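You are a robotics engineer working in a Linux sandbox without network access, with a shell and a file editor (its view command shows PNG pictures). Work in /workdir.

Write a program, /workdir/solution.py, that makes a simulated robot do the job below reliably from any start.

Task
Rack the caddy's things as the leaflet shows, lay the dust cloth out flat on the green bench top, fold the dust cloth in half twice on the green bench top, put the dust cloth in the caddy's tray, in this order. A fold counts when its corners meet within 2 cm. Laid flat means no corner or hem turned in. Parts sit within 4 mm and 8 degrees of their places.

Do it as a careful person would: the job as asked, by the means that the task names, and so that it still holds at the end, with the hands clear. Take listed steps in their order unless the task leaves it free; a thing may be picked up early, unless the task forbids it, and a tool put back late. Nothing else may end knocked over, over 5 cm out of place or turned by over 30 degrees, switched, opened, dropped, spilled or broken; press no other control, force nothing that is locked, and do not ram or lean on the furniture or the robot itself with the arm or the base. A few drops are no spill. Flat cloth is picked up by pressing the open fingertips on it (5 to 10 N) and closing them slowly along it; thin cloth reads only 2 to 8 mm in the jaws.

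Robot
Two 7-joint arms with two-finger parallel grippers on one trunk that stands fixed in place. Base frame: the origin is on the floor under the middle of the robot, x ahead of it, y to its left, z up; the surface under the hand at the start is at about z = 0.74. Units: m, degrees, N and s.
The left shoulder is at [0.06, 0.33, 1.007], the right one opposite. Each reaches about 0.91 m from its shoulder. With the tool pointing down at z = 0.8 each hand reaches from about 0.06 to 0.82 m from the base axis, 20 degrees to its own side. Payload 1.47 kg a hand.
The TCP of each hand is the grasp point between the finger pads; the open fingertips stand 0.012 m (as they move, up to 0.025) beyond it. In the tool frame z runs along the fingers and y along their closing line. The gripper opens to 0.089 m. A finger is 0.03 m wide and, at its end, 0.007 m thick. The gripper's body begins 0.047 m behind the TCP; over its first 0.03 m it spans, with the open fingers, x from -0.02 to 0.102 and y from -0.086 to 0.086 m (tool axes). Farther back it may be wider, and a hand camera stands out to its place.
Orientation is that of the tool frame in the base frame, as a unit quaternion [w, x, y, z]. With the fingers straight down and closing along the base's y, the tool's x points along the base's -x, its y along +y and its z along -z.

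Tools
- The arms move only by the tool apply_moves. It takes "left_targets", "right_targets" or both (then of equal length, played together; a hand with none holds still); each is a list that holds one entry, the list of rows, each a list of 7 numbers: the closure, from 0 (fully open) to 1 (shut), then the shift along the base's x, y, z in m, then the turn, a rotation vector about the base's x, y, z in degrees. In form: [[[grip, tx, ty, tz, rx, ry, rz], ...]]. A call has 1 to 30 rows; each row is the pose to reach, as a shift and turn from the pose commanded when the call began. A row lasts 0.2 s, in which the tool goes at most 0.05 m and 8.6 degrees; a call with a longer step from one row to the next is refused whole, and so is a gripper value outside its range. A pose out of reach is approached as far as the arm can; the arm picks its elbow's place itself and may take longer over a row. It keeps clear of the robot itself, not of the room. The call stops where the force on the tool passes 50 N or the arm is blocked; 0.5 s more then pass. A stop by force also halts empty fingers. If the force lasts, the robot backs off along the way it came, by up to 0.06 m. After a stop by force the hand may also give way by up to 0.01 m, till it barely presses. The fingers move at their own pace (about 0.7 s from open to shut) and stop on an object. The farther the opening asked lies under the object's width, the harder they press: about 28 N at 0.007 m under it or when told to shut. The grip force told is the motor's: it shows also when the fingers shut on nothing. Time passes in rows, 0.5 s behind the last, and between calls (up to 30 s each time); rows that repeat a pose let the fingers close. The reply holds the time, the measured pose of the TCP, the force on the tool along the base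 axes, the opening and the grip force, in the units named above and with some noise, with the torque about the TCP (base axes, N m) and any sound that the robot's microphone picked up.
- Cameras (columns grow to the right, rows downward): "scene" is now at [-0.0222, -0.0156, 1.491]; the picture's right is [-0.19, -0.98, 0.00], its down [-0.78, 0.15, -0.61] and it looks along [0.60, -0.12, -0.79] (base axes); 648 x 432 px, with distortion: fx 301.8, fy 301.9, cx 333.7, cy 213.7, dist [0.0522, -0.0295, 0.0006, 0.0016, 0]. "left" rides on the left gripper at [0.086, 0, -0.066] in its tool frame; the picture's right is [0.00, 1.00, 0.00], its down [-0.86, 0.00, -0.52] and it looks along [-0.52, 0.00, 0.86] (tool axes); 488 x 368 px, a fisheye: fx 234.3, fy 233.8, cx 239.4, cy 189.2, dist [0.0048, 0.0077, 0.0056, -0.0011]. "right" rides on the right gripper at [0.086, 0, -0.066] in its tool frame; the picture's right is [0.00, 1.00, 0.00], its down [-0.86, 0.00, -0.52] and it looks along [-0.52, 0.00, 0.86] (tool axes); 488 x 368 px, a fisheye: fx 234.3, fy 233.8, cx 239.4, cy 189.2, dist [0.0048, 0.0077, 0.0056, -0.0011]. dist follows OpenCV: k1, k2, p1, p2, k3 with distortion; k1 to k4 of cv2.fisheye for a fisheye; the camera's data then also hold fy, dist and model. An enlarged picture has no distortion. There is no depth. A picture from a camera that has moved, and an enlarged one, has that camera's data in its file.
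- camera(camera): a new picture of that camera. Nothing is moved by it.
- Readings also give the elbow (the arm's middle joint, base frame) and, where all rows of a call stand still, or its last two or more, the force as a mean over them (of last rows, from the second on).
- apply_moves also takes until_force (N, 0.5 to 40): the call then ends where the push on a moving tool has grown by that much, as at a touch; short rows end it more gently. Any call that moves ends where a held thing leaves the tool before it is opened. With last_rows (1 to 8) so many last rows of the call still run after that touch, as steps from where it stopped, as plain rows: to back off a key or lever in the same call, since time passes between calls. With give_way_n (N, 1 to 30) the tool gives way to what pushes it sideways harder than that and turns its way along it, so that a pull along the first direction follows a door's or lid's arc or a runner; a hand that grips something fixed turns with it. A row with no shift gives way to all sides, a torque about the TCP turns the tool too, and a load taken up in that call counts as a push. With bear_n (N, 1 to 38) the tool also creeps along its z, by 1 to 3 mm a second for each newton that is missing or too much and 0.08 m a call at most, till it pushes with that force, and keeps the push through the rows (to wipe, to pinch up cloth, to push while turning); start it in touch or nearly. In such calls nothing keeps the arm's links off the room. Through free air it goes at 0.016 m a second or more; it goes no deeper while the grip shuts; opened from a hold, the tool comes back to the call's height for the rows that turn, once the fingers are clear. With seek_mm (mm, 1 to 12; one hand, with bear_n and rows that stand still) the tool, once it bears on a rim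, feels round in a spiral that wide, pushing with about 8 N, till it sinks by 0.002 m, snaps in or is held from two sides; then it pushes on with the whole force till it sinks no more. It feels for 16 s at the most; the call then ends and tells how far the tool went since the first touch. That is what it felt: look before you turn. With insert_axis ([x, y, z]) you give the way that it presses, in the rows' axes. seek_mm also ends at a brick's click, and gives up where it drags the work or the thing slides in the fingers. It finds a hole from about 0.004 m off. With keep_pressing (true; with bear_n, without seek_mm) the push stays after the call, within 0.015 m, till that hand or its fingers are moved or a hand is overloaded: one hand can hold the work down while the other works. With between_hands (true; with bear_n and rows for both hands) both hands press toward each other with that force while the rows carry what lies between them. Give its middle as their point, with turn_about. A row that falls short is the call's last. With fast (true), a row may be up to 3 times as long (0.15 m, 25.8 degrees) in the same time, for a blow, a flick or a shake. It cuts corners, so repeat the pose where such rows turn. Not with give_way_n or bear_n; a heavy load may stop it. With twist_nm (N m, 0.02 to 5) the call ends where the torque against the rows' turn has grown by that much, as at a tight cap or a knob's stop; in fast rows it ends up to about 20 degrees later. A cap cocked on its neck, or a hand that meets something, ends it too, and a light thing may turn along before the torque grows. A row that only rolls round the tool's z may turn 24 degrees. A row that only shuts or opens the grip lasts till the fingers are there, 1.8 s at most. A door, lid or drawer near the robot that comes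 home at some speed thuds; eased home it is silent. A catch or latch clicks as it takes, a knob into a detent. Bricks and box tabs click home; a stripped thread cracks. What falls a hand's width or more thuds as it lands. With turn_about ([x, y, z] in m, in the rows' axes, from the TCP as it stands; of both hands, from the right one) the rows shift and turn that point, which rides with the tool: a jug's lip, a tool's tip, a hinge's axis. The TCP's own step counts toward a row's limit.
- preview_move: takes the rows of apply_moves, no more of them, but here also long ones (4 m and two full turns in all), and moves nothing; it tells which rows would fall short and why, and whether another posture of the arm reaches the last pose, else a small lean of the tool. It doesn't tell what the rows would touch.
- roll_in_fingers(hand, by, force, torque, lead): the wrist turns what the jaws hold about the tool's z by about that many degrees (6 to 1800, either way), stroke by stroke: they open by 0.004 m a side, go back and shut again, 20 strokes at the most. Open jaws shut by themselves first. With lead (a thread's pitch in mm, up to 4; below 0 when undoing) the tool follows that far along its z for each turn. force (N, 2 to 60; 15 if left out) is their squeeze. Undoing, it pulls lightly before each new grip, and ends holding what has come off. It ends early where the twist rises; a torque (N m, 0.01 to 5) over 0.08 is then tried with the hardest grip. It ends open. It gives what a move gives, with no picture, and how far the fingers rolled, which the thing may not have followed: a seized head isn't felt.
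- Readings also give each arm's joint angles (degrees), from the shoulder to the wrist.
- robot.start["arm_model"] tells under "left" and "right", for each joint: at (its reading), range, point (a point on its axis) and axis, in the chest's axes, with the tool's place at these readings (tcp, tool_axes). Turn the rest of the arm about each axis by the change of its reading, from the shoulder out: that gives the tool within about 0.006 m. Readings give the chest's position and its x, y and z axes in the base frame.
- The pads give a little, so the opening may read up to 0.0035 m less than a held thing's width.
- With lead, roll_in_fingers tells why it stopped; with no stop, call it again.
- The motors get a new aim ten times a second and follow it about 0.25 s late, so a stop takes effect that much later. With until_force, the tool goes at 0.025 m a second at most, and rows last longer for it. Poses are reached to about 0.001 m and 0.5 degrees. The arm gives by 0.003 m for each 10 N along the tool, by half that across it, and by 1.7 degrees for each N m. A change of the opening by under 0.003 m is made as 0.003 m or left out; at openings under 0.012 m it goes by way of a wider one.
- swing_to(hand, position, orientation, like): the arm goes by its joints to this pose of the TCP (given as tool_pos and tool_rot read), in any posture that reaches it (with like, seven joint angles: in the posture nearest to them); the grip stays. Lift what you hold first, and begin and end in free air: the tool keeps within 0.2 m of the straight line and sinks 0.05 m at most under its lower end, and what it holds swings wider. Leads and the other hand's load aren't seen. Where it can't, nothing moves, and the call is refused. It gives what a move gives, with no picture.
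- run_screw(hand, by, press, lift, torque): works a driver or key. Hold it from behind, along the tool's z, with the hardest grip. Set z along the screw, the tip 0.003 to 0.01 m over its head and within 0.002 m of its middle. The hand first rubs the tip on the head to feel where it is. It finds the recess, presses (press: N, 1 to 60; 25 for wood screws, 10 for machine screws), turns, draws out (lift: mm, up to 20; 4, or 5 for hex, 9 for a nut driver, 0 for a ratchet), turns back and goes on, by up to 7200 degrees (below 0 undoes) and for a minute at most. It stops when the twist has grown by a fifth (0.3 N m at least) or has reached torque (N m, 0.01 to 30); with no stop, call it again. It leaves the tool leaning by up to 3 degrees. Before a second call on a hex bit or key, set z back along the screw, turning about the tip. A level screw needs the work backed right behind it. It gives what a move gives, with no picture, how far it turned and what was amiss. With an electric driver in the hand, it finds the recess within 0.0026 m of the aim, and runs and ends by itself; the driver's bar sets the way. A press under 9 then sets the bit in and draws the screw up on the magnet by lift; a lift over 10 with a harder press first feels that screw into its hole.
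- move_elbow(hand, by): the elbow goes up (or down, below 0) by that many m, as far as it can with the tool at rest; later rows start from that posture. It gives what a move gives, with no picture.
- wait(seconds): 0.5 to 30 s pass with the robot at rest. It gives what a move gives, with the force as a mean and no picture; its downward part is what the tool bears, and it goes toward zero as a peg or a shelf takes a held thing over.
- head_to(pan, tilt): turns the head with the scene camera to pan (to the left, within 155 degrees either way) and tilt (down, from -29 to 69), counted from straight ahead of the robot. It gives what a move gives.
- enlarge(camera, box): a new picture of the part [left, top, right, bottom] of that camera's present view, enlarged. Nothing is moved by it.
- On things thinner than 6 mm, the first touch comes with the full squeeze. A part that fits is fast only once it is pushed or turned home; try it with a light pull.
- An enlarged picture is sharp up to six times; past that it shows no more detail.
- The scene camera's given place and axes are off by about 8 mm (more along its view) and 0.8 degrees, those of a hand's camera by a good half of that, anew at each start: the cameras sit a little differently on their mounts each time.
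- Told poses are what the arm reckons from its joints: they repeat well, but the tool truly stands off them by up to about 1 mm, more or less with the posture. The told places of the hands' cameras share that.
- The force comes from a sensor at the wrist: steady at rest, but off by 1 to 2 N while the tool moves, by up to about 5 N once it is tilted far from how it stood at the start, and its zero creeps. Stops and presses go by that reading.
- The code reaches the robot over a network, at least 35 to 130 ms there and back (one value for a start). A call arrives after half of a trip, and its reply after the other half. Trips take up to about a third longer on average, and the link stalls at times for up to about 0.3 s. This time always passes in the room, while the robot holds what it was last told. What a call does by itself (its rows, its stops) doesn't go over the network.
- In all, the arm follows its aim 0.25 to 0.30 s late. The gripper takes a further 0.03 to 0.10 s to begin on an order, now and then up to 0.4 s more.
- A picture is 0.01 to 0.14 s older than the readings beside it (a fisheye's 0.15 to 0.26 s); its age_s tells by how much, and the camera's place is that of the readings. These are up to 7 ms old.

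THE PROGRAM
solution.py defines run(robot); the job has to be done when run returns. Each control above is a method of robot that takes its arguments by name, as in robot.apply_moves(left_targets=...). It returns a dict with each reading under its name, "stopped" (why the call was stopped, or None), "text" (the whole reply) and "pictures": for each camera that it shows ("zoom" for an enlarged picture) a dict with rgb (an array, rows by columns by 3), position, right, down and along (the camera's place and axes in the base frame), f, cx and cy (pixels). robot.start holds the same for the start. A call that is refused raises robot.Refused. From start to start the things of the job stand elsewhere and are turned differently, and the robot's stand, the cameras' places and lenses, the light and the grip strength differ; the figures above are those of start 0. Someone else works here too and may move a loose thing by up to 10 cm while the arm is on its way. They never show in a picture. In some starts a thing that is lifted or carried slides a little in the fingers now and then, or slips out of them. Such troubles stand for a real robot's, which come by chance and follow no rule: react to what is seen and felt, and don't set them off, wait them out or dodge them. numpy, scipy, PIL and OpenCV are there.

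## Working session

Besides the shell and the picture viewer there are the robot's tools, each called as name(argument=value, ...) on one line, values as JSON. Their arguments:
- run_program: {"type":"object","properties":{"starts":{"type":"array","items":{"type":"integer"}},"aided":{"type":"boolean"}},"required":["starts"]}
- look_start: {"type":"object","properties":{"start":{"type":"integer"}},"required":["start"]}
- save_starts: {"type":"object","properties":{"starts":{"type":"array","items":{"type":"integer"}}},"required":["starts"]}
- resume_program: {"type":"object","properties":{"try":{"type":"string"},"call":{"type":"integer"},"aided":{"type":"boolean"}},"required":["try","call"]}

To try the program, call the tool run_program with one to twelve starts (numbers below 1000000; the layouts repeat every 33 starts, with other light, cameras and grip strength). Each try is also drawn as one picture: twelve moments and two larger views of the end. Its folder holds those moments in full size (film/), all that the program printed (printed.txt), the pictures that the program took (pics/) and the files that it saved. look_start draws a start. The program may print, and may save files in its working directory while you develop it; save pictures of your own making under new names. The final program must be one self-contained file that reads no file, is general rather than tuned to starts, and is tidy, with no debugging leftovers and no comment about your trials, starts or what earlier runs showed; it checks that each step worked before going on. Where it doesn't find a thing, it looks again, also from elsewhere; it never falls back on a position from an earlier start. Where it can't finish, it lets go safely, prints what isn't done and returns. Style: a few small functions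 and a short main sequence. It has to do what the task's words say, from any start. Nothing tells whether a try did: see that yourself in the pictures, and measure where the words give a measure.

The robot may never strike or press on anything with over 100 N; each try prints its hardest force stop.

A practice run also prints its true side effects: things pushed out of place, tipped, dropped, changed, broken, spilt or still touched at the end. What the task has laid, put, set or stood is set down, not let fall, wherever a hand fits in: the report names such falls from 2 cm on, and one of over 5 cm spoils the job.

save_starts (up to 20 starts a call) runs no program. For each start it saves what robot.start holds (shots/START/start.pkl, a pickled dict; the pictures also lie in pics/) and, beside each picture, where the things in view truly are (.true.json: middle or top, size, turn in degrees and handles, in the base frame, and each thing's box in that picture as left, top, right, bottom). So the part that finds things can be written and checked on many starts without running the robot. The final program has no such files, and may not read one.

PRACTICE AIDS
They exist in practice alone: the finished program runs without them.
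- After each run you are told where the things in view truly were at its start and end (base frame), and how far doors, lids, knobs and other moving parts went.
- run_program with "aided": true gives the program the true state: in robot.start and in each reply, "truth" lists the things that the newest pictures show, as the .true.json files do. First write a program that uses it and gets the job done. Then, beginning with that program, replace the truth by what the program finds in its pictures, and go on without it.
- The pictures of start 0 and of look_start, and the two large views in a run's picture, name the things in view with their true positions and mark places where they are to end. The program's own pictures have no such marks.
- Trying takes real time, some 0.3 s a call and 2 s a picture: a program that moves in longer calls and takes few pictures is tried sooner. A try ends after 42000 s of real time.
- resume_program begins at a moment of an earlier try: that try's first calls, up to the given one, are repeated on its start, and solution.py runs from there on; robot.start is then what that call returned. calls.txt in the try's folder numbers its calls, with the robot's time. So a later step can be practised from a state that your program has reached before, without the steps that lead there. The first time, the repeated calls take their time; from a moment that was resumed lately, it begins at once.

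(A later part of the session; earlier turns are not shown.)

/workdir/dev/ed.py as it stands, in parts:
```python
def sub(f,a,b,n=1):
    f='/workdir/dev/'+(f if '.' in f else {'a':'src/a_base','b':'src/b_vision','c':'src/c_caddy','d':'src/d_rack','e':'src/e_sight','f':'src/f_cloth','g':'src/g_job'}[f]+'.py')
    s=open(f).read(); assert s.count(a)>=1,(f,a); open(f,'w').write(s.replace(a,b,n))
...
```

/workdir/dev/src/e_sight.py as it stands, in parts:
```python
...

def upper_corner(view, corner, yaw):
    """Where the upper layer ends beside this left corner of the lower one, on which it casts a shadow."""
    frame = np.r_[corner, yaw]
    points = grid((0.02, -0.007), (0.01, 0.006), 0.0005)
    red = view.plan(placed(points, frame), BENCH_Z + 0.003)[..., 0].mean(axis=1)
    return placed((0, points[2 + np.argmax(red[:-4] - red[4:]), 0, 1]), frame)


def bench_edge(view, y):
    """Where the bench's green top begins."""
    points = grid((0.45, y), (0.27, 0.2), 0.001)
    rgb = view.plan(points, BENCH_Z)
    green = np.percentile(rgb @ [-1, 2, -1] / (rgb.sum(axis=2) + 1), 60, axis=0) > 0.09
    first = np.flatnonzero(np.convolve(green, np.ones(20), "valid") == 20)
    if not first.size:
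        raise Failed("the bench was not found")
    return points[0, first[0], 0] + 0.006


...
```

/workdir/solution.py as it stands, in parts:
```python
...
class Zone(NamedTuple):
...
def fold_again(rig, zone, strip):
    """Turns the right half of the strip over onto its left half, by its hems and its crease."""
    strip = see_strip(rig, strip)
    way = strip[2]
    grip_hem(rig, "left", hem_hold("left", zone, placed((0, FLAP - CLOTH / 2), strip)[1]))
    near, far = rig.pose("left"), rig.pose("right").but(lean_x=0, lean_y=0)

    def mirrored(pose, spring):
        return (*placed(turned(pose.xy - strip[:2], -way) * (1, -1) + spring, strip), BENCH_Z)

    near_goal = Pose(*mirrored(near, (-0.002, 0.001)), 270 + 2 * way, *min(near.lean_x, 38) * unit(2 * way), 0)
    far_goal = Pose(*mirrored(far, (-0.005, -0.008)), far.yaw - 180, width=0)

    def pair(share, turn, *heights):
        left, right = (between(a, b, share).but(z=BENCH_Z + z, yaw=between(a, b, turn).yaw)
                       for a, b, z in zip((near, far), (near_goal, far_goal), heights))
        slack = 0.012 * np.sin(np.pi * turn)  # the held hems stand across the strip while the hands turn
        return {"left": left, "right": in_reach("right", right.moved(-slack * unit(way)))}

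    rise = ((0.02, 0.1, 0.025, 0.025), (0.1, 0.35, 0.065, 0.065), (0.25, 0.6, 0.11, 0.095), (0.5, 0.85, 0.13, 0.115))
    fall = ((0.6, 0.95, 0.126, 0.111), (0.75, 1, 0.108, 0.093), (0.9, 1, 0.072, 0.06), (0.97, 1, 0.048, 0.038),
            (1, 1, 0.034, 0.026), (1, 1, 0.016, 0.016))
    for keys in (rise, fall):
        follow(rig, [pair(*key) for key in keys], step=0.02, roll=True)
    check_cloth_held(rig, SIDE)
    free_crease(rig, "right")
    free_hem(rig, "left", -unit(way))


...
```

```bash
cd /workdir; cat dev/src/a_base.py; cat dev/src/d_rack.py
```

```text
"""Racks the paint caddy's things, then spreads, folds and stows the dust cloth.

Lengths are in metres and angles in degrees, in the base frame unless said otherwise.
"""
import re
from contextlib import suppress
from dataclasses import dataclass
from typing import NamedTuple

import cv2
import numpy as np
from scipy.ndimage import map_coordinates
from scipy.spatial.transform import Rotation

BENCH_Z = 0.74
OPEN = 0.089
TIP = 0.0245  # from the TCP to the ends of the shut fingers
CAMERA_OFFSET = 0.086  # from the fingers to the hand's camera
SIDE = {"left": 1, "right": -1}
SHOULDER = {"left": np.array([0.06, 0.33, 1.007]), "right": np.array([0.06, -0.33, 1.007])}


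class Failed(Exception):
    """A step did not work."""


# ------------------------------------------------------------------ geometry

def unit(angle):
    return np.array([np.cos(np.radians(angle)), np.sin(np.radians(angle))])


def heading(vector):
    return np.degrees(np.arctan2(vector[1], vector[0]))


def wrap(angle, about=0.0, period=360.0):
    return (angle - about + period / 2) % period - period / 2 + about


def distance(a, b):
    return np.linalg.norm(np.subtract(a, b), axis=-1)


def turned(points, angle):
    return np.asarray(points) @ np.array([unit(angle), unit(angle + 90)])


def placed(points, frame):
    """Points given in a frame (x, y, yaw), in the base frame."""
    return turned(points, frame[2]) + frame[:2]


class Pose(NamedTuple):
    """A hand: its fingertips, the side its camera is on, the way its fingers lean, its opening."""
    x: float
    y: float
    z: float
    yaw: float
    lean_x: float = 0.0
    lean_y: float = 0.0
    width: float = OPEN

    @property
    def xy(self):
        return np.array(self[:2])

    @property
    def rotation(self):
        lean = Rotation.from_rotvec([self.lean_y, -self.lean_x, 0], degrees=True)
        return lean * Rotation.from_euler("xz", [180, self.yaw], degrees=True)

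    @property
    def tcp(self):
        return self[:3] - self.rotation.apply([0, 0, TIP])

    def but(self, **changes):
        return self._replace(**changes)

    def moved(self, xy=(0, 0), up=0.0):
        return self.but(x=self.x + xy[0], y=self.y + xy[1], z=self.z + up)

    def leaning(self, lean):
        return self.but(lean_x=self.lean_x + lean[0], lean_y=self.lean_y + lean[1])


def between(start, end, share):
    return Pose(*np.add(start, share * np.subtract(end, start)))


def bearing(hand, xy):
    return heading(xy - SHOULDER[hand][:2])


def reaches(hand, pose):
    """Whether the arm can stretch or fold to this pose without winding up its wrist."""
    axis = pose.rotation.apply([0, 0, 1])
    wrist = pose.tcp - 0.247 * axis - SHOULDER[hand]
    stretch = np.hypot(wrist @ axis, np.linalg.norm(np.cross(wrist, axis)) - 0.076)
    return 0.18 < stretch < 0.635 and abs(wrap(pose.yaw - bearing(hand, pose.xy))) < 168


def in_reach(hand, pose, way=None, headroom=0.0):
    """The pose, leaning outward or inward (or along way) no more than reaching it takes."""
    way = unit(bearing(hand, pose.xy)) if way is None else way
    leans = (pose.leaning(angle * way) for angle in sorted(range(-30, 60, 2), key=abs))
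    return next((p for p in leans if reaches(hand, p.moved(up=headroom))), pose.leaning(45 * way))


# -------------------------------------------------------------------- robot

class Rig:
    """The robot, moved by absolute poses, with what is known about its cameras."""

    def __init__(self, robot):
        self.robot = robot
        self.readings = dict(robot.start)
        self.widths = dict.fromkeys(SIDE, OPEN)
        self.mounts = {camera: np.zeros(6) for camera in ("scene", *SIDE)}
        self.gains = {}

    def call(self, tool, **arguments):
        try:
            reply = getattr(self.robot, tool)(**arguments)
        except self.robot.Refused as refusal:
            raise Failed(f"{tool} was refused: {refusal}") from None
        self.readings.update(reply)
        return reply

    def pose(self, hand):
        rotation = Rotation.from_quat(np.roll(self.readings[hand + "_tool_rot"], -1))
        fingers = rotation.apply([0, 0, 1])
        tip = self.readings[hand + "_tool_pos"] + TIP * fingers
        lean = unit(heading(fingers)) * np.degrees(np.arctan2(np.hypot(*fingers[:2]), -fingers[2]))
        upright = Rotation.from_rotvec([-lean[1], lean[0], 0], degrees=True) * rotation
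        yaw = wrap(heading(upright.apply([1, 0, 0])), bearing(hand, tip[:2]))
        return Pose(*tip, yaw, *lean, self.widths[hand])

    def gap(self, hand):
        return self.readings[hand + "_gripper_width"]

    def presses(self, hand):
        return self.readings[hand + "_grip_force"] > 1.5

    def holds(self, hand, width):
        """Whether the jaws press on something about this wide."""
        return self.presses(hand) and 0.6 * width < self.gap(hand) < width + 0.003

    def empty(self, hand):
        """Whether the fingers have shut on nothing."""
        return self.gap(hand) < 0.0006

    def move(self, paths, step=0.044, turn=8.0, rest=0, roll=False, resumes=12, **options):
        """Leads each hand through its pose or list of poses. Tells whether until_force ended it.

        A hand never turns its camera toward its own shoulder, unless roll asks for the shortest turns.
        """
        keys = np.stack([np.vstack([self.pose(hand), path]) for hand, path in paths.items()], axis=1)
        for k, hand in enumerate(paths):
            yaws = [wrap(key[3], bearing(hand, key[:2])) for key in keys[:, k]]
            keys[:, k, 3] = np.unwrap(yaws, period=360) if roll else yaws
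        rows = []
        for a, b in zip(keys, keys[1:]):
            count = max(1, distance(a[:, :3], b[:, :3]).max() / step, distance(a[:, 3:6], b[:, 3:6]).max() / turn)
            rows += list(np.linspace(a, b, int(np.ceil(count)) + 1)[1:])
        rows += [keys[-1]] * rest
        origin = keys[0]
        while rows:
            count = next((n for n, row in enumerate(rows) if n == 30 or abs(row - origin)[:, 3].max() > 160), len(rows))
            stop = self._play(list(paths), origin, rows[:count], options) or ""
            if "left the tool" in stop and resumes:  # callers check their grip once the move is over
                left = np.array(rows[int(re.search(r"row (\d+)", stop)[1]) - 1:])
                return self.move(dict(zip(paths, left.swapaxes(0, 1))), step, turn, 0, roll, resumes - 1, **options)
            if "as much as was asked" in stop:
                return True
            if stop:
                raise Failed(stop)
            origin, rows = rows[count - 1], rows[count:]
        return False

    def _play(self, hands, origin, rows, options):
        targets = {}
        for k, hand in enumerate(hands):
            start, poses = Pose(*origin[k]), [Pose(*row[k]) for row in rows]
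            targets[hand + "_targets"] = [np.array([
                [np.clip(1 - p.width / OPEN, 0, 1), *(p.tcp - start.tcp),
                 *(p.rotation * start.rotation.inv()).as_rotvec(degrees=True)] for p in poses]).tolist()]
            self.widths[hand] = poses[-1].width
        return self.call("apply_moves", **targets, **options)["stopped"]

    def grip(self, hand, width):
        self.move({hand: self.pose(hand).but(width=width)})

    def let_go(self, hand, width, height):
        self.grip(hand, width)
        pose = self.pose(hand)
        self.move({hand: [pose.moved(up=0.03), in_reach(hand, pose.but(z=max(height, pose.z + 0.04)))]})

    def swing(self, hand, pose, like=None):
        """Goes to the pose by the joints; where the arm finds no way, both ends move to its own side."""
        way, aside = bearing(hand, pose.xy), (0, 0.03 * SIDE[hand])
        like = like or [-SIDE[hand] * way, 10, 0, 100, 0, 70, SIDE[hand] * wrap(pose.yaw - way)]
        for _ in range(4):
            with suppress(Failed):
                return self.call("swing_to", hand=hand, position=pose.tcp.tolist(), like=[float(a) for a in like],
                                 orientation=np.roll(pose.rotation.as_quat(), 1).tolist())
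            self.move({hand: in_reach(hand, self.pose(hand).moved(aside, 0.04))})
            pose = pose.moved(aside)
        raise Failed(f"the {hand} arm found no way")

    def park(self, hand):
        self.swing(hand, Pose(0.22, 0.68 * SIDE[hand], 1.06, 65 * SIDE[hand]))

    def view(self, camera, box=None):
        if box is None:
            picture = self.call("camera", camera=camera)["pictures"][camera]
        else:
            picture = self.call("enlarge", camera=camera, box=box)["pictures"]["zoom"]
        view = View(picture, self.mounts[camera])
        if camera not in self.gains:
            self.gains[camera] = BENCH_COLOUR / bench_colour(view)
        view.rgb *= self.gains[camera]
        return view


# ------------------------------------------------- sliding the caddy, racking

GRIP_DEPTH = 0.015  # of the fingertips under a thing's top
HOVER_Z = 0.89
HEADROOM = 0.018  # under a carried thing, which may slide down in the fingers
NUDGES = 0.0015 * np.array([(0, 0), (1, 0), (-1, 0), (0, 1), (0, -1),
                            (1, 1), (-1, 1), (-1, -1), (1, -1), (2, 0), (-2, 0)])


def gaps(pose, obstacles, load=None):
    """How far each part of the upright hand, and its load, is beside and over each column."""
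    jaw = pose.width / 2
    parts = [(0, 0.015, 0.015, jaw + 0.012), (0.02, 0.015, 0.015, jaw + 0.02), (0.04, 0.02, 0.02, jaw + 0.035),
             (0.071, 0.02, 0.102, 0.086), (0.1, 0.04, 0.11, 0.086)]  # height over the tips, back, front, side
    if load:
        parts.append((GRIP_DEPTH - load.height, load.radius, load.radius, load.width / 2))
    rise, back, front, side = np.array(parts).T[..., None]
    x, y = turned(obstacles[:, :2] - pose.xy, -pose.yaw).T
    beside = np.hypot(x - x.clip(-back, front), y - y.clip(-side, side)) - obstacles[:, 2]
    return beside, pose.z + rise - obstacles[:, 3]


def clearance(pose, obstacles):
    return np.maximum(*gaps(pose, obstacles)).min()


def clearest(pose, turns, obstacles, like):
    """The pose, turned so that the hand has room and then so that its yaw is near like."""
    poses = [pose.but(yaw=wrap(pose.yaw + turn, bearing("right", pose.xy))) for turn in turns]
    return max((p for p in poses if abs(p.yaw - bearing("right", p.xy)) < 168),
               key=lambda p: min(clearance(p, obstacles), 0.012) - 1e-5 * abs(p.yaw - like))


def riding(pose, frame, goal):
    """Where a pose that rides with the frame is once that has come to the goal."""
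    turn = wrap(goal[2] - frame[2])
    x, y = goal[:2] + turned(pose.xy - frame[:2], turn)
    return pose.but(x=x, y=y, yaw=pose.yaw + turn)


def wall_hold(survey, goal):
    """A free hold on the tray's wall from which the caddy follows best to the goal."""
    way = heading(goal[:2] - survey.frame[:2])

    def cost(pose):
        ahead, aside = turned(pose.xy - placed(CADDY_MIDDLE, survey.frame), -way)
        room = min(clearance(pose, survey.obstacles()[len(CADDY_COLUMNS):]), 0.008)
        end = riding(pose, survey.frame, goal)
        out_of_reach = sum(not reaches("right", between(pose, end, part).moved(up=0.06)) for part in (0, 0.3, 1))
        return abs(aside) - 0.1 * ahead - 20 * room + out_of_reach

    plain = (CADDY_WALLS[:, 1] < 0.09) & (abs(CADDY_WALLS[:, :2]).min(axis=1) < 0.09)  # off the rack and the corners
    return min((Pose(*wall[:2], 0.762, heading(wall[3:]) + turn, width=0.022)
                for wall in edges_at(CADDY_WALLS[plain], survey.frame) for turn in (-90, 90)), key=cost)


def slide_caddy(rig, survey, goal):
    """Slides the caddy till its frame is at the goal; gives the survey made there."""
    for _ in range(5):
        if distance(goal[:2], survey.frame[:2]) < 0.012 and abs(wrap(goal[2] - survey.frame[2])) < 10:
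            return survey
        hold = wall_hold(survey, goal)
        rig.move({"right": [in_reach("right", hold.but(z=HOVER_Z + 0.02))]}, rest=1)
        frame = fit_caddy(rig.view("right"), survey.frame)
        if frame is not None and distance(frame[:2], survey.frame[:2]) < 0.004:
            rig.move({"right": [hold.moved(up=0.06), hold.moved(up=0.022)]})
            if not rig.move({"right": hold}, until_force=5):
                rig.grip("right", 0)
                if rig.holds("right", 0.008):
                    rig.move({"right": riding(hold.but(width=0), survey.frame, goal)}, step=0.012, turn=2)
                    frame = goal
            rig.let_go("right", hold.width, HOVER_Z + 0.02)
        survey = survey_caddy(rig, survey.frame if frame is None else frame, survey.racked)
    raise Failed("the caddy could not be slid to its place")


def racking_spot(survey, edge):
    """The caddy's nearest frame, nearer or to the right, where the upright hand reaches all over it."""
    places = placed([thing.place for thing in THINGS], survey.frame)
    spots = np.vstack([places, *(spot[:2] for spot in survey.loose.values())])

    def cost(shift):
        too_far = distance(spots + shift, SHOULDER["right"][:2]).max() - 0.685
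        overhang = edge - shift[0] - min(placed(CADDY_MIDDLE, survey.frame)[0] - 0.08, places[:, 0].min() + 0.02)
        return distance(shift, 0) + 10 * max(too_far, 0) + 20 * max(overhang, 0)

    return survey.frame + (*min(-grid((0.15, 0.15), 0.15, 0.005).reshape(-1, 2), key=cost), 0)


def free_hold(thing, spot, obstacles, like):
    hold = Pose(*spot[:2], spot[3] - GRIP_DEPTH, spot[2], width=thing.width + 0.014)
    return clearest(hold, thing.turns, obstacles, like)


def make_room(rig, thing, hold, obstacles):
    """Draws a hemmed-in tape by its top to a spot nearby where the fingers fit round it."""
    def merit(shift):
        way = np.linspace(hold.xy, hold.xy + shift, 4)[1:, None]
        overlap = thing.radius - np.min(distance(way, obstacles[:, :2]) - obstacles[:, 2])
        room = clearance(free_hold(thing, (*way[-1, 0], 0, hold.z + GRIP_DEPTH), obstacles, hold.yaw), obstacles)
        return min(room, 0.006) - max(overlap, 0) - 0.03 * distance(shift, 0)

    shift = max((length * unit(angle) for length in (0.015, 0.03, 0.045) for angle in range(0, 360, 20)), key=merit)
    start = clearest(hold.but(width=0.024).moved(up=GRIP_DEPTH), range(0, 360, 10), obstacles, hold.yaw)
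    draw(rig, {"right": start.moved(shift)}, {"right": shift})
    rig.move({"right": rig.pose("right").but(z=HOVER_Z)})


def take(rig, thing, survey):
    """Picks the thing up; tells whether that worked."""
    spot = survey.loose[thing]
    top, obstacles = spot[3], survey.obstacles(spot[:2])
    hold = free_hold(thing, spot, obstacles, rig.pose("right").yaw)
    if top < WALL_Z and clearance(hold, obstacles) < 0:
        make_room(rig, thing, hold, obstacles)
        return False
    rig.move({"right": in_reach("right", hold.moved(-CAMERA_OFFSET * unit(hold.yaw)).but(z=HOVER_Z))}, rest=1)
    seen = find_top(rig.view("right"), thing, top, spot[:2], 0.01)
    if seen is None or distance(seen[:2], spot[:2]) > 0.008:
        return False
    hold = hold.but(x=seen[0], y=seen[1], yaw=hold.yaw if thing.round else wrap(seen[2], hold.yaw, 180))
    rig.move({"right": [hold.but(z=HOVER_Z), hold.but(z=top + 0.012)]})
    if not rig.move({"right": hold}, until_force=5):
        rig.grip("right", thing.width - thing.squeeze)
        if rig.holds("right", thing.width):
            return True
    rig.let_go("right", hold.width, HOVER_Z)
    return False


def carry(rig, thing, end, survey):
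    """Carries the held thing to over this pose, on the way that lets it stay lowest."""
    start, obstacles = rig.pose("right").moved(up=0.015), survey.obstacles(survey.loose[thing][:2])

    def lift_at(pose):
        beside, over = gaps(pose, obstacles, thing)
        return np.max(HEADROOM - over, where=beside < 0.006, initial=0)

    def way(via):
        poses = [Pose(*p).but(z=start.z) for p in (*np.linspace(start, via, 9), *np.linspace(via, end, 9)[1:])]
        lifts = np.maximum.accumulate([0, *map(lift_at, poses[1:]), end.z - start.z])
        return [p.moved(up=lift) for k, p in enumerate(poses) for lift in lifts[k:k + 2]]

    def cost(poses):
        return distance(np.diff(poses, axis=0)[:, :2], 0) @ (np.array(poses)[1:, 2] - start.z + 0.03) ** 3

    vias = [start.but(x=x, y=y, yaw=yaw) for x, y in grid((start.xy + end.xy) / 2, 0.09, 0.0125).reshape(-1, 2)
            for yaw in np.linspace(start.yaw, end.yaw, 3) if reaches("right", Pose(x, y, end.z, yaw))]
    poses = min(map(way, vias), key=cost)
    rig.move({"right": [p for p, q in zip(poses, [None, *poses]) if p != q]}, step=0.025, rest=1)


def insert(rig, thing, seat):
    """Lowers the held thing into its place, feeling round for the hole or pin; tells whether it went in."""
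    entry = seat.moved(up=thing.entry - thing.seat)
    rim = entry.z + 0.003
    for nudge in turned(NUDGES, seat.yaw):
        if not rig.holds("right", thing.width):
            return False
        now = rig.pose("right")
        rig.move({"right": [now.moved(up=0.004), entry.moved(nudge).but(z=min(now.z + 0.004, entry.z + HEADROOM))]})
        if not rig.move({"right": entry.moved(nudge, -0.006)}, step=0.002, until_force=3):
            rig.move({"right": seat.moved(nudge, -0.002)}, until_force=6)
        if rig.pose("right").z < min(rim - 0.0085, seat.z + 0.02):
            return True
        rim = rig.pose("right").z
        if rim > entry.z + 0.005:  # it has slid in the fingers
            break
    return False


def over_place(rig, thing, survey):
    """Carries the held thing to over its place; gives the pose in which it will sit there."""
    for _ in range(3):
        now, place = rig.pose("right"), placed(thing.place, survey.frame)
        seat = Pose(*place, thing.seat + thing.height - GRIP_DEPTH, survey.frame[2], width=thing.width + 0.01)
        seat = clearest(seat, thing.turns, survey.obstacles(place), now.yaw).but(width=now.width)
        carry(rig, thing, seat.moved(up=thing.entry - thing.seat + HEADROOM), survey)
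        frame = fit_caddy(rig.view("right"), survey.frame)
        shift = np.zeros(2) if frame is None else placed(thing.place, frame) - place
        if distance(shift, 0) < 0.006:
            break
        survey.follow(frame)
    return seat.moved(0.7 * shift)


def put(rig, thing, survey):
    """Sets the held thing down in its place or, failing that, back where it stood; tells whether it went in."""
    grasp = rig.pose("right")
    seated = insert(rig, thing, over_place(rig, thing, survey))
    if not seated and rig.holds("right", thing.width):
        back = grasp.moved(survey.loose[thing][:2] - grasp.xy)
        carry(rig, thing, back.moved(up=HEADROOM), survey)
        rig.move({"right": back.moved(up=-0.012)}, step=0.002, until_force=3)
    rig.let_go("right", thing.width + 0.01, HOVER_Z)
    return seated


def rack_things(rig, survey, edge):
    """Racks the things in the leaflet's order; gives the last survey."""
    for _ in range(3 * len(THINGS)):
        survey = slide_caddy(rig, survey, racking_spot(survey, edge))
        thing = next((thing for thing in THINGS if thing not in survey.racked), None)
        if thing is None:
            return survey
        if thing not in survey.loose:
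            raise Failed(f"the {thing.name} was not found")
        seated = take(rig, thing, survey) and put(rig, thing, survey)
        survey = survey_caddy(rig, survey.frame, survey.racked + [thing] * seated)
    raise Failed("not all things could be racked")
```

```bash
cd /workdir; cat dev/src/b_vision.py dev/src/c_caddy.py
```

```text
# ------------------------------------------------------------------- vision

BENCH_COLOUR = np.array([105, 120, 85], np.float32)  # all pictures are balanced to this


class View:
    """A picture and its camera. mount is the camera's shift and turn from its told place."""

    def __init__(self, picture, mount):
        self.picture, self.mount = picture, mount
        self.rgb = picture["rgb"].astype(np.float32) + 1
        self.axes = np.array([picture["right"], picture["down"], picture["along"]])
        self.position = np.array(picture["position"])

    def pixels(self, points, mount=None):
        mount = self.mount if mount is None else mount
        local = ((points - self.position) @ self.axes.T - mount[:3]) @ Rotation.from_rotvec(mount[3:]).as_matrix()
        flat = local[..., :2] / np.maximum(local[..., 2:], 1e-3)
        radius = np.linalg.norm(flat, axis=-1, keepdims=True) + 1e-9
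        model, k = self.picture.get("model"), self.picture.get("dist")
        if model == "fisheye":
            angle = np.arctan(radius)
            flat = flat * angle / radius * np.polyval([*k[::-1], 1], angle ** 2)
        elif model == "radial":
            square, skew = np.minimum(radius ** 2, 2.5), np.array([k[3], k[2]])
            flat = flat * (np.polyval([k[4], k[1], k[0], 1], square) + 2 * (flat @ skew)[..., None]) + square * skew
        focus = [self.picture["f"], self.picture.get("fy", self.picture["f"])]
        return flat * focus + [self.picture["cx"], self.picture["cy"]]

    def plan(self, points, z):
        """The colours at these points of a level plane; black outside the picture."""
        pixels = self.pixels(np.dstack([points, np.full(points.shape[:2], z)]))
        return cv2.remap(self.rgb, pixels.astype(np.float32), None, cv2.INTER_LINEAR)


def grid(centre, half, cell):
    """Points of a level rectangle: x along the columns, y along the rows."""
    x, y = (np.arange(-h, h, cell) for h in np.broadcast_to(half, 2))
    return np.dstack(np.meshgrid(x, y)) + centre


def chroma(rgb):
    rgb = np.log(np.maximum(rgb, 1.0))
    return rgb[..., ::2] - rgb[..., 1:2]


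def likeness(rgb, colour, spread):
    return np.exp(-0.5 * (distance(chroma(rgb), chroma(np.array(colour, float))) / spread) ** 2)


def bench_colour(view):
    """The commonest of the greener colours on the plane of the bench."""
    rgb = view.plan(grid((0.7, 0), (0.3, 0.55), 0.008), BENCH_Z).reshape(-1, 3)
    rgb = rgb[rgb.min(axis=1) > 20]
    greenness = -chroma(rgb).max(axis=1)
    return np.median(rgb[greenness > np.percentile(greenness, 98) - 0.09], axis=0)


def side_edges(corners, z, count):
    """Edge samples (x, y, z, inward x, inward y) along a face that lies left of these corners."""
    samples = []
    for a, b in zip(corners, corners[1:]):
        inward = unit(heading(np.subtract(b, a)) + 90)
        samples += [(*point, z, *inward) for point in np.linspace(a, b, count + 2)[1:-1]]
    return np.array(samples)


def box_edges(centre, half, z, count, hole=False):
    corners = centre + np.multiply(half, [(-1, -1), (1, -1), (1, 1), (-1, 1), (-1, -1)])
    return side_edges(corners[::-1] if hole else corners, z, count)


def round_edges(centre, radius, z, count, hole=False):
    outward = unit(np.arange(count) * 360 / count).T
    return np.c_[centre + radius * outward, np.full(count, z), outward if hole else -outward]


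def edges_at(edges, frame):
    return np.c_[placed(edges[:, :2], frame), edges[:, 2], turned(edges[:, 3:], frame[2])]


def match_edges(shade, points, edges, yaws):
    """For each point of a plan: how well a bright face with these edges fits there, and at what yaw."""
    cell = points[0, 1, 0] - points[0, 0, 0]
    slope = np.dstack(np.gradient(cv2.GaussianBlur(shade.astype(np.float32), (0, 0), 1.0))[::-1])
    slope /= np.linalg.norm(slope, axis=2, keepdims=True) + 4
    half = int(distance(edges[:, :2], 0).max() / cell) + 2
    scores = []
    for yaw in yaws:
        samples = edges_at(edges, (0, 0, yaw))
        kernel = np.zeros((2 * half + 1, 2 * half + 1, 2), np.float32)
        np.add.at(kernel, tuple(np.round(samples[:, 1::-1].T / cell).astype(int) + half), samples[:, 3:])
        scores.append(sum(cv2.filter2D(slope[..., i], -1, kernel[..., i], borderType=cv2.BORDER_CONSTANT)
                          for i in range(2)) / len(edges))
    return np.max(scores, axis=0), np.array(yaws)[np.argmax(scores, axis=0)]


def trace_edges(view, shade, edges, mount, span):
    """Seeks the edges within span pixels: which are found, where, their normals, how many are in view."""
    points, inward = edges[:, :3], np.c_[edges[:, 3:], np.zeros(len(edges))]
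    pixels = view.pixels(points, mount)
    along = view.pixels(points + 1e-3 * np.cross(inward, [0, 0, 1]), mount) - pixels
    along /= np.linalg.norm(along, axis=1, keepdims=True) + 1e-9
    across = along[:, ::-1] * [1, -1]
    offsets = np.arange(-span, span + 0.1, 0.5)
    lines = [pixels[:, None] + offsets[:, None] * across[:, None] + s * along[:, None] for s in (-1.5, 0, 1.5)]
    values = map_coordinates(shade, np.array(lines).T[::-1], order=1, cval=-1e4).mean(axis=2).T
    slope = np.gradient(values, 0.5, axis=1)
    peak = slope.argmax(axis=1).clip(1, len(offsets) - 2)
    before, top, after = (slope[np.arange(len(peak)), peak + d] for d in (-1, 0, 1))
    side_hidden = ((view.position - points) * inward).sum(axis=1) > -0.015
    in_view = side_hidden & (values.min(axis=1) > -300)
    found = in_view & (top > 4) & (top >= before) & (top >= after)
    offset = offsets[peak] + 0.25 * (before - after) / np.minimum(before - 2 * top + after, -1e-6)
    return found, (pixels + offset[:, None] * across)[found], across[found], in_view.sum()


def fit_edges(views, shading, edges, frame, spans, mount_play=1e-6):
    """Fits a frame (x, y, yaw) and the camera's mount to the edges; adds the share of them that fit."""
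    shades = [cv2.GaussianBlur(shading(view.rgb).astype(np.float32), (0, 0), 0.7) for view in views]
    guess = state = np.r_[frame, views[0].mount]
    play = np.r_[0.02, 0.02, 10, np.repeat([mount_play, 2 * mount_play], 3)]
    for span in spans:
        traces = [trace_edges(view, shade, edges_at(edges, state), state[3:], span)
                  for view, shade in zip(views, shades)]

        def misses(trial):
            points = edges_at(edges, trial)[:, :3]
            return np.concatenate([((view.pixels(points[found], trial[3:]) - pixels) * normals).sum(axis=1)
                                   for view, (found, pixels, normals, _) in zip(views, traces)])

        slopes = np.array([(misses(state + change) - misses(state)) / 0.01 for change in 0.01 * np.diag(play)]).T
        for tolerance in (span / 2, span / 4, span / 8, span / 8):
            miss = misses(state)
            weighted = slopes.T / (1 + (miss / tolerance) ** 2)
            gradient = weighted @ miss + (state - guess) / play
            state = state - play * np.linalg.solve(weighted @ slopes + np.eye(9), gradient)
    return state[:3], state[3:], np.sum(abs(misses(state)) < 0.8) / max(sum(t[3] for t in traces), len(edges) / 3)


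# ------------------------------------------------- the caddy and its things
# The caddy's frame has its origin in the middle of the tray and y toward the rack.

TRAY_Z, RACK_Z, WALL_Z, PIN_Z = 0.746, 0.766, 0.776, 0.811
WELL = 0.022  # its radius
CADDY_MIDDLE = np.array([0, 0.057])
CADDY_CORNERS = np.array([(-0.118, -0.118), (0.118, -0.118), (0.118, 0.232), (-0.118, 0.232)])
CADDY_EDGES = np.vstack([
    side_edges([(-0.118, 0.115), *CADDY_CORNERS[:2], (0.118, 0.115)], WALL_Z, 20),
    side_edges([(0.118, 0.125), *CADDY_CORNERS[2:], (-0.118, 0.125)], RACK_Z, 16),
    box_edges((0, 0), (0.112, 0.112), WALL_Z, 20, hole=True),
    box_edges((0.03, 0.2033), (0.0285, 0.0135), RACK_Z, 6, hole=True),
    *(round_edges((x, 0.1468), WELL, RACK_Z, 24, hole=True) for x in (-0.072, 0, 0.072))])
CADDY_WALLS = box_edges((0, 0), (0.115, 0.115), WALL_Z, 21)
CADDY_COLUMNS = np.array([(-0.036, 0.2033, 0.012, PIN_Z), (-0.09, 0.2033, 0.004, PIN_Z), (0.09, 0.2033, 0.004, PIN_Z),
                          *((x, y, 0.003, WALL_Z) for x, y in CADDY_WALLS[:, :2]),  # x, y, radius, top
                          *((x, 0.174, 0.062, RACK_Z) for x in (-0.06, 0, 0.06))])


@dataclass(eq=False)
class Thing:
    name: str
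    colour: tuple      # of its top
    edges: np.ndarray  # of its top
    width: float
    height: float
    squeeze: float     # how far under its width the jaws are asked to close
    place: tuple       # in the caddy's frame
    seat: float        # the height of its foot when racked
    entry: float       # the height at which its foot meets the rack
    round: bool = True

    @property
    def radius(self):
        return self.width / 2 if self.round else 0.029

    @property
    def turns(self):
        """The turns of the hand at which it can be held."""
        return range(0, 360, 5 if self.round else 180)

    def shading(self, rgb):
        return likeness(rgb, self.colour, 0.22) * rgb.sum(axis=-1) * (80 / sum(self.colour))


TAPE = np.vstack([round_edges((0, 0), 0.0234, 0, 36), round_edges((0, 0), 0.0146, 0, 18, hole=True)])
SLEEVE = np.vstack([round_edges((0, 0), 0.0177, 0, 36), round_edges((0, 0), 0.008, 0, 18, hole=True)])
POT, SPONGE = round_edges((0, 0), 0.0204, 0, 36), box_edges((0, 0), (0.024, 0.009), 0, 12)
THINGS = [  # in the leaflet's order
    Thing("yellow tape", (175, 149, 49), TAPE, 0.048, 0.024, 0.005, (-0.036, 0.2033), RACK_Z, PIN_Z),
    Thing("purple tape", (105, 77, 103), TAPE, 0.048, 0.024, 0.005, (-0.036, 0.2033), RACK_Z + 0.024, PIN_Z),
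    Thing("sponge", (176, 148, 47), SPONGE, 0.024, 0.075, 0.011, (0.03, 0.2033), TRAY_Z, RACK_Z, round=False),
    Thing("sleeve", (158, 151, 116), SLEEVE, 0.035, 0.1, 0.014, (0.09, 0.2033), RACK_Z, PIN_Z),
    Thing("sleeve", (158, 151, 116), SLEEVE, 0.035, 0.1, 0.014, (-0.09, 0.2033), RACK_Z, PIN_Z),
    Thing("blue pot", (91, 101, 129), POT, 0.042, 0.056, 0.005, (-0.072, 0.1468), TRAY_Z, RACK_Z),
    Thing("green pot", (83, 119, 63), POT, 0.042, 0.056, 0.005, (0, 0.1468), TRAY_Z, RACK_Z),
    Thing("red pot", (155, 70, 56), POT, 0.042, 0.056, 0.005, (0.072, 0.1468), TRAY_Z, RACK_Z)]


def woodiness(rgb):
    return rgb @ np.array([1, -0.5, -0.3], np.float32)


def search_caddy(view, centre, half):
    """The caddy's rough frame within half of centre."""
    points = grid(centre, np.add(half, 0.25), 0.004)
    score, yaw = match_edges(woodiness(view.plan(points, 0.772)), points, CADDY_EDGES, np.arange(-180, 180, 3))
    best = np.unravel_index(score.argmax(), score.shape)
    return np.r_[points[best], yaw[best]]


def fit_caddy(view, guess):
    """The caddy's frame in this view, or None."""
    frame, _, share = fit_edges([view], woodiness, CADDY_EDGES, guess, (6, 3, 2))
    if share < 0.5:
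        frame, _, share = fit_edges([view], woodiness, CADDY_EDGES, search_caddy(view, guess[:2], 0.12), (8, 6, 3, 2))
    return frame if share > 0.4 else None


def find_top(view, thing, z, centre, half, avoid=(), least=0.35):
    """The thing's top (x, y, yaw, z) within half of centre, or None unless this share of its edges shows."""
    points = grid(centre, half + 0.035, 0.0015)
    edges = thing.edges + [0, 0, z, 0, 0]
    score, yaw = match_edges(thing.shading(view.plan(points, z)), points, edges, range(0, 1 if thing.round else 180, 4))
    score[abs(points - centre).max(axis=2) > half] = 0
    for spot in avoid:
        score[distance(points, spot[:2]) < 0.033] = 0
    best = np.unravel_index(score.argmax(), score.shape)
    frame, _, share = fit_edges([view], thing.shading, edges, np.r_[points[best], yaw[best]], (4, 3, 2))
    return np.r_[frame, z] if score[best] > 0.45 and share > least else None


class Survey:
    """The caddy's frame, its racked things and where the loose ones stand, from one view.

    What was racked before counts as racked unless it is seen elsewhere.
    """

    def __init__(self, view, frame, racked_before):
        self.frame, self.loose = frame, {}
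        self.racked = [thing for thing in THINGS if self._seated(view, thing)]
        if THINGS[1] in self.racked:  # the purple tape hides the yellow one that bears it
            self.racked = list(dict.fromkeys([THINGS[0], *self.racked]))
        for thing in sorted(THINGS, key=racked_before.__contains__):
            if thing not in self.racked:
                self._seek(view, thing, [placed(t.place, frame) for t in (thing, *self.racked, *racked_before)])
        self.seen = len(self.racked) + len(self.loose)
        self.racked += [thing for thing in racked_before if thing not in (*self.racked, *self.loose)]

    def _seated(self, view, thing):
        place = placed(thing.place, self.frame)
        top = find_top(view, thing, thing.seat + thing.height, place, 0.006, least=0.55)
        return top is not None and distance(top[:2], place) < 0.005

    def _seek(self, view, thing, taken):
        """Looks for the thing in the tray and, if it is too wide for the wells, on the rack."""
        middle = placed(CADDY_MIDDLE, self.frame)
        for floor in (TRAY_Z, RACK_Z):
            spot = find_top(view, thing, floor + thing.height, middle, 0.2, [*taken, *self.loose.values()])
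            if spot is not None:
                on_rack = thing.radius > WELL and turned(spot[:2] - self.frame[:2], -self.frame[2])[1] > 0.112
                if on_rack == (floor == RACK_Z):
                    self.loose[thing] = spot
                    return

    def follow(self, frame):
        """Takes note that the caddy, with all in it, now stands at this frame."""
        turn = frame[2] - self.frame[2]
        self.loose = {thing: np.r_[frame[:2] + turned(spot[:2] - self.frame[:2], turn), spot[2] + turn, spot[3]]
                      for thing, spot in self.loose.items()}
        self.frame = frame

    def obstacles(self, apart_from=(0, 0), by=0.015):
        """Upright columns (x, y, radius, top) that the hand has to miss."""
        columns = np.array([
            *np.c_[placed(CADDY_COLUMNS[:, :2], self.frame), CADDY_COLUMNS[:, 2:]],
            *((*placed(t.place, self.frame), t.radius, t.seat + t.height) for t in self.racked),
            *((*spot[:2], t.radius, spot[3]) for t, spot in self.loose.items())])
        return columns[distance(columns[:, :2], apart_from) > by]


def overview(frame, yaw):
    return in_reach("right", Pose(*placed((0, 0.04), frame) - 0.016 * unit(yaw), 0.95, yaw))


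def find_caddy(rig):
    """The caddy's rough frame, from the head."""
    rig.park("right")
    frame = search_caddy(rig.view("scene"), (0.62, -0.3), (0.25, 0.5))
    rig.swing("right", overview(frame, bearing("right", frame[:2])))
    return frame


def calibrate(rig, guess):
    """Finds how the right camera sits on its mount, from three sides; gives the caddy's frame."""
    views = []
    for turn in (0, -80, 80):
        rig.move({"right": overview(guess, bearing("right", guess[:2]) + turn)}, rest=1)
        views.append(rig.view("right"))
    guess = search_caddy(views[0], guess[:2], 0.12)
    frame, mount, share = fit_edges(views, woodiness, CADDY_EDGES, guess, (10, 6, 4, 3, 2), 0.004)
    if share < 0.5:
        raise Failed("the caddy was not found")
    rig.mounts["right"] = mount
    return frame


def survey_caddy(rig, guess, racked=()):
    """Looks at the caddy from one side after another, till all its things are accounted for."""
    surveys = []
    for turn in (0, 180, 90, 270):
        yaw = wrap(guess[2], bearing("right", guess[:2]), 180) + turn
        yaw = bearing("right", guess[:2]) + np.clip(wrap(yaw - bearing("right", guess[:2])), -150, 150)
        rig.move({"right": overview(guess, yaw)}, rest=1)
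        view = rig.view("right")
        frame = fit_caddy(view, guess)
        guess = find_caddy(rig) if frame is None else frame
        if frame is not None:
            surveys.append(Survey(view, frame, racked))
            racked = surveys[-1].racked
            if surveys[-1].seen == len(THINGS):
                break
    if not surveys:
        raise Failed("the caddy was not found")
    return max(surveys, key=lambda survey: (len(survey.racked) + len(survey.loose), survey.seen))
```

```bash
cd /workdir/dev; cat ed.py; cat > l.py <<'EOF'
from ed import *
import re
sub('f', 'mirrored(near, (-0.002, 0.001))', 'mirrored(near, (0.001, -0.001))')
s=open('src/e_sight.py').read()
a=s.index('def upper_corner'); b=s.index('def bench_edge')
open('src/e_sight.py','w').write(s[:a]+s[b:])
EOF
./py l.py; cd ..; cat dev/src/[a-y]_*.py > solution.py; cp solution.py dev/final_v5.py; awk 'length>120' solution.py | wc -l; python3 -m pyflakes solution.py 2>&1 | head; python3 - <<'EOF'
import ast,re
s=open('/workdir/solution.py').read()
t=ast.parse(s)
names=[n.name for n in ast.walk(t) if isinstance(n,(ast.FunctionDef,ast.ClassDef))]
names+=[x.id for n in t.body if isinstance(n,ast.Assign) for tt in n.targets for x in ast.walk(tt) if isinstance(x,ast.Name)]
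for n in names:
    if len(re.findall(r'\b'+n+r'\b',s))<2: print('unused',n)
EOF
diff dev/final_v4.py solution.py
```

```text
def sub(f,a,b,n=1):
    f='/workdir/dev/'+(f if '.' in f else {'a':'src/a_base','b':'src/b_vision','c':'src/c_caddy','d':'src/d_rack','e':'src/e_sight','f':'src/f_cloth','g':'src/g_job'}[f]+'.py')
    s=open(f).read(); assert s.count(a)>=1,(f,a); open(f,'w').write(s.replace(a,b,n))
def func(f,name,new):
    import re
    f='/workdir/dev/src/'+{'a':'a_base','b':'b_vision','c':'c_caddy','d':'d_rack','e':'e_sight','f':'f_cloth','g':'g_job'}[f]+'.py'
    s=open(f).read(); m=re.search(r'^def '+name+r'\(.*?(?=^\n\n|\Z)',s,re.S|re.M); assert m,name
    open(f,'w').write(s[:m.start()]+new.lstrip('\n')+s[m.end():])
0
python3.13: No module named pyflakes
823,830d822
< def upper_corner(view, corner, yaw):
<     """Where the upper layer ends beside this left corner of the lower one, on which it casts a shadow."""
<     frame = np.r_[corner, yaw]
<     points = grid((0.02, -0.007), (0.01, 0.006), 0.0005)
<     red = view.plan(placed(points, frame), BENCH_Z + 0.003)[..., 0].mean(axis=1)
<     return placed((0, points[2 + np.argmax(red[:-4] - red[4:]), 0, 1]), frame)
< 
< 
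856a849
> SKEW = 11  # of that pinch: it shifts the upper layer to the left, where the second fold takes it inside
948c941
<     return np.r_[(right + upper_corner(view, again, strip[2])) / 2, heading(left - right) - 90]
---
>     return np.r_[(right + again) / 2, heading(left - right) - 90]
1089,1090c1082,1083
<     holds = {hand: pressing(hand, middles[hand] - side * FLAP * unit(way), BENCH_Z + 0.002, way + 90 * side + 90, PINCH)
<              for hand, side in SIDE.items()}
---
>     holds = {hand: pressing(hand, middles[hand] - side * FLAP * unit(way), BENCH_Z + 0.002,
>                             way + SKEW + 90 * side + 90, PINCH) for hand, side in SIDE.items()}
1161,1162c1154,1155
<     near_goal = Pose(*mirrored(near, (0, 0.005)), 270 + 2 * way, *min(near.lean_x, 38) * unit(2 * way), 0)
<     far_goal = Pose(*mirrored(far, (-0.005, -0.004)), far.yaw - 180, width=0)
---
>     near_goal = Pose(*mirrored(near, (0.001, -0.001)), 270 + 2 * way, *min(near.lean_x, 38) * unit(2 * way), 0)
>     far_goal = Pose(*mirrored(far, (-0.005, -0.008)), far.yaw - 180, width=0)
```

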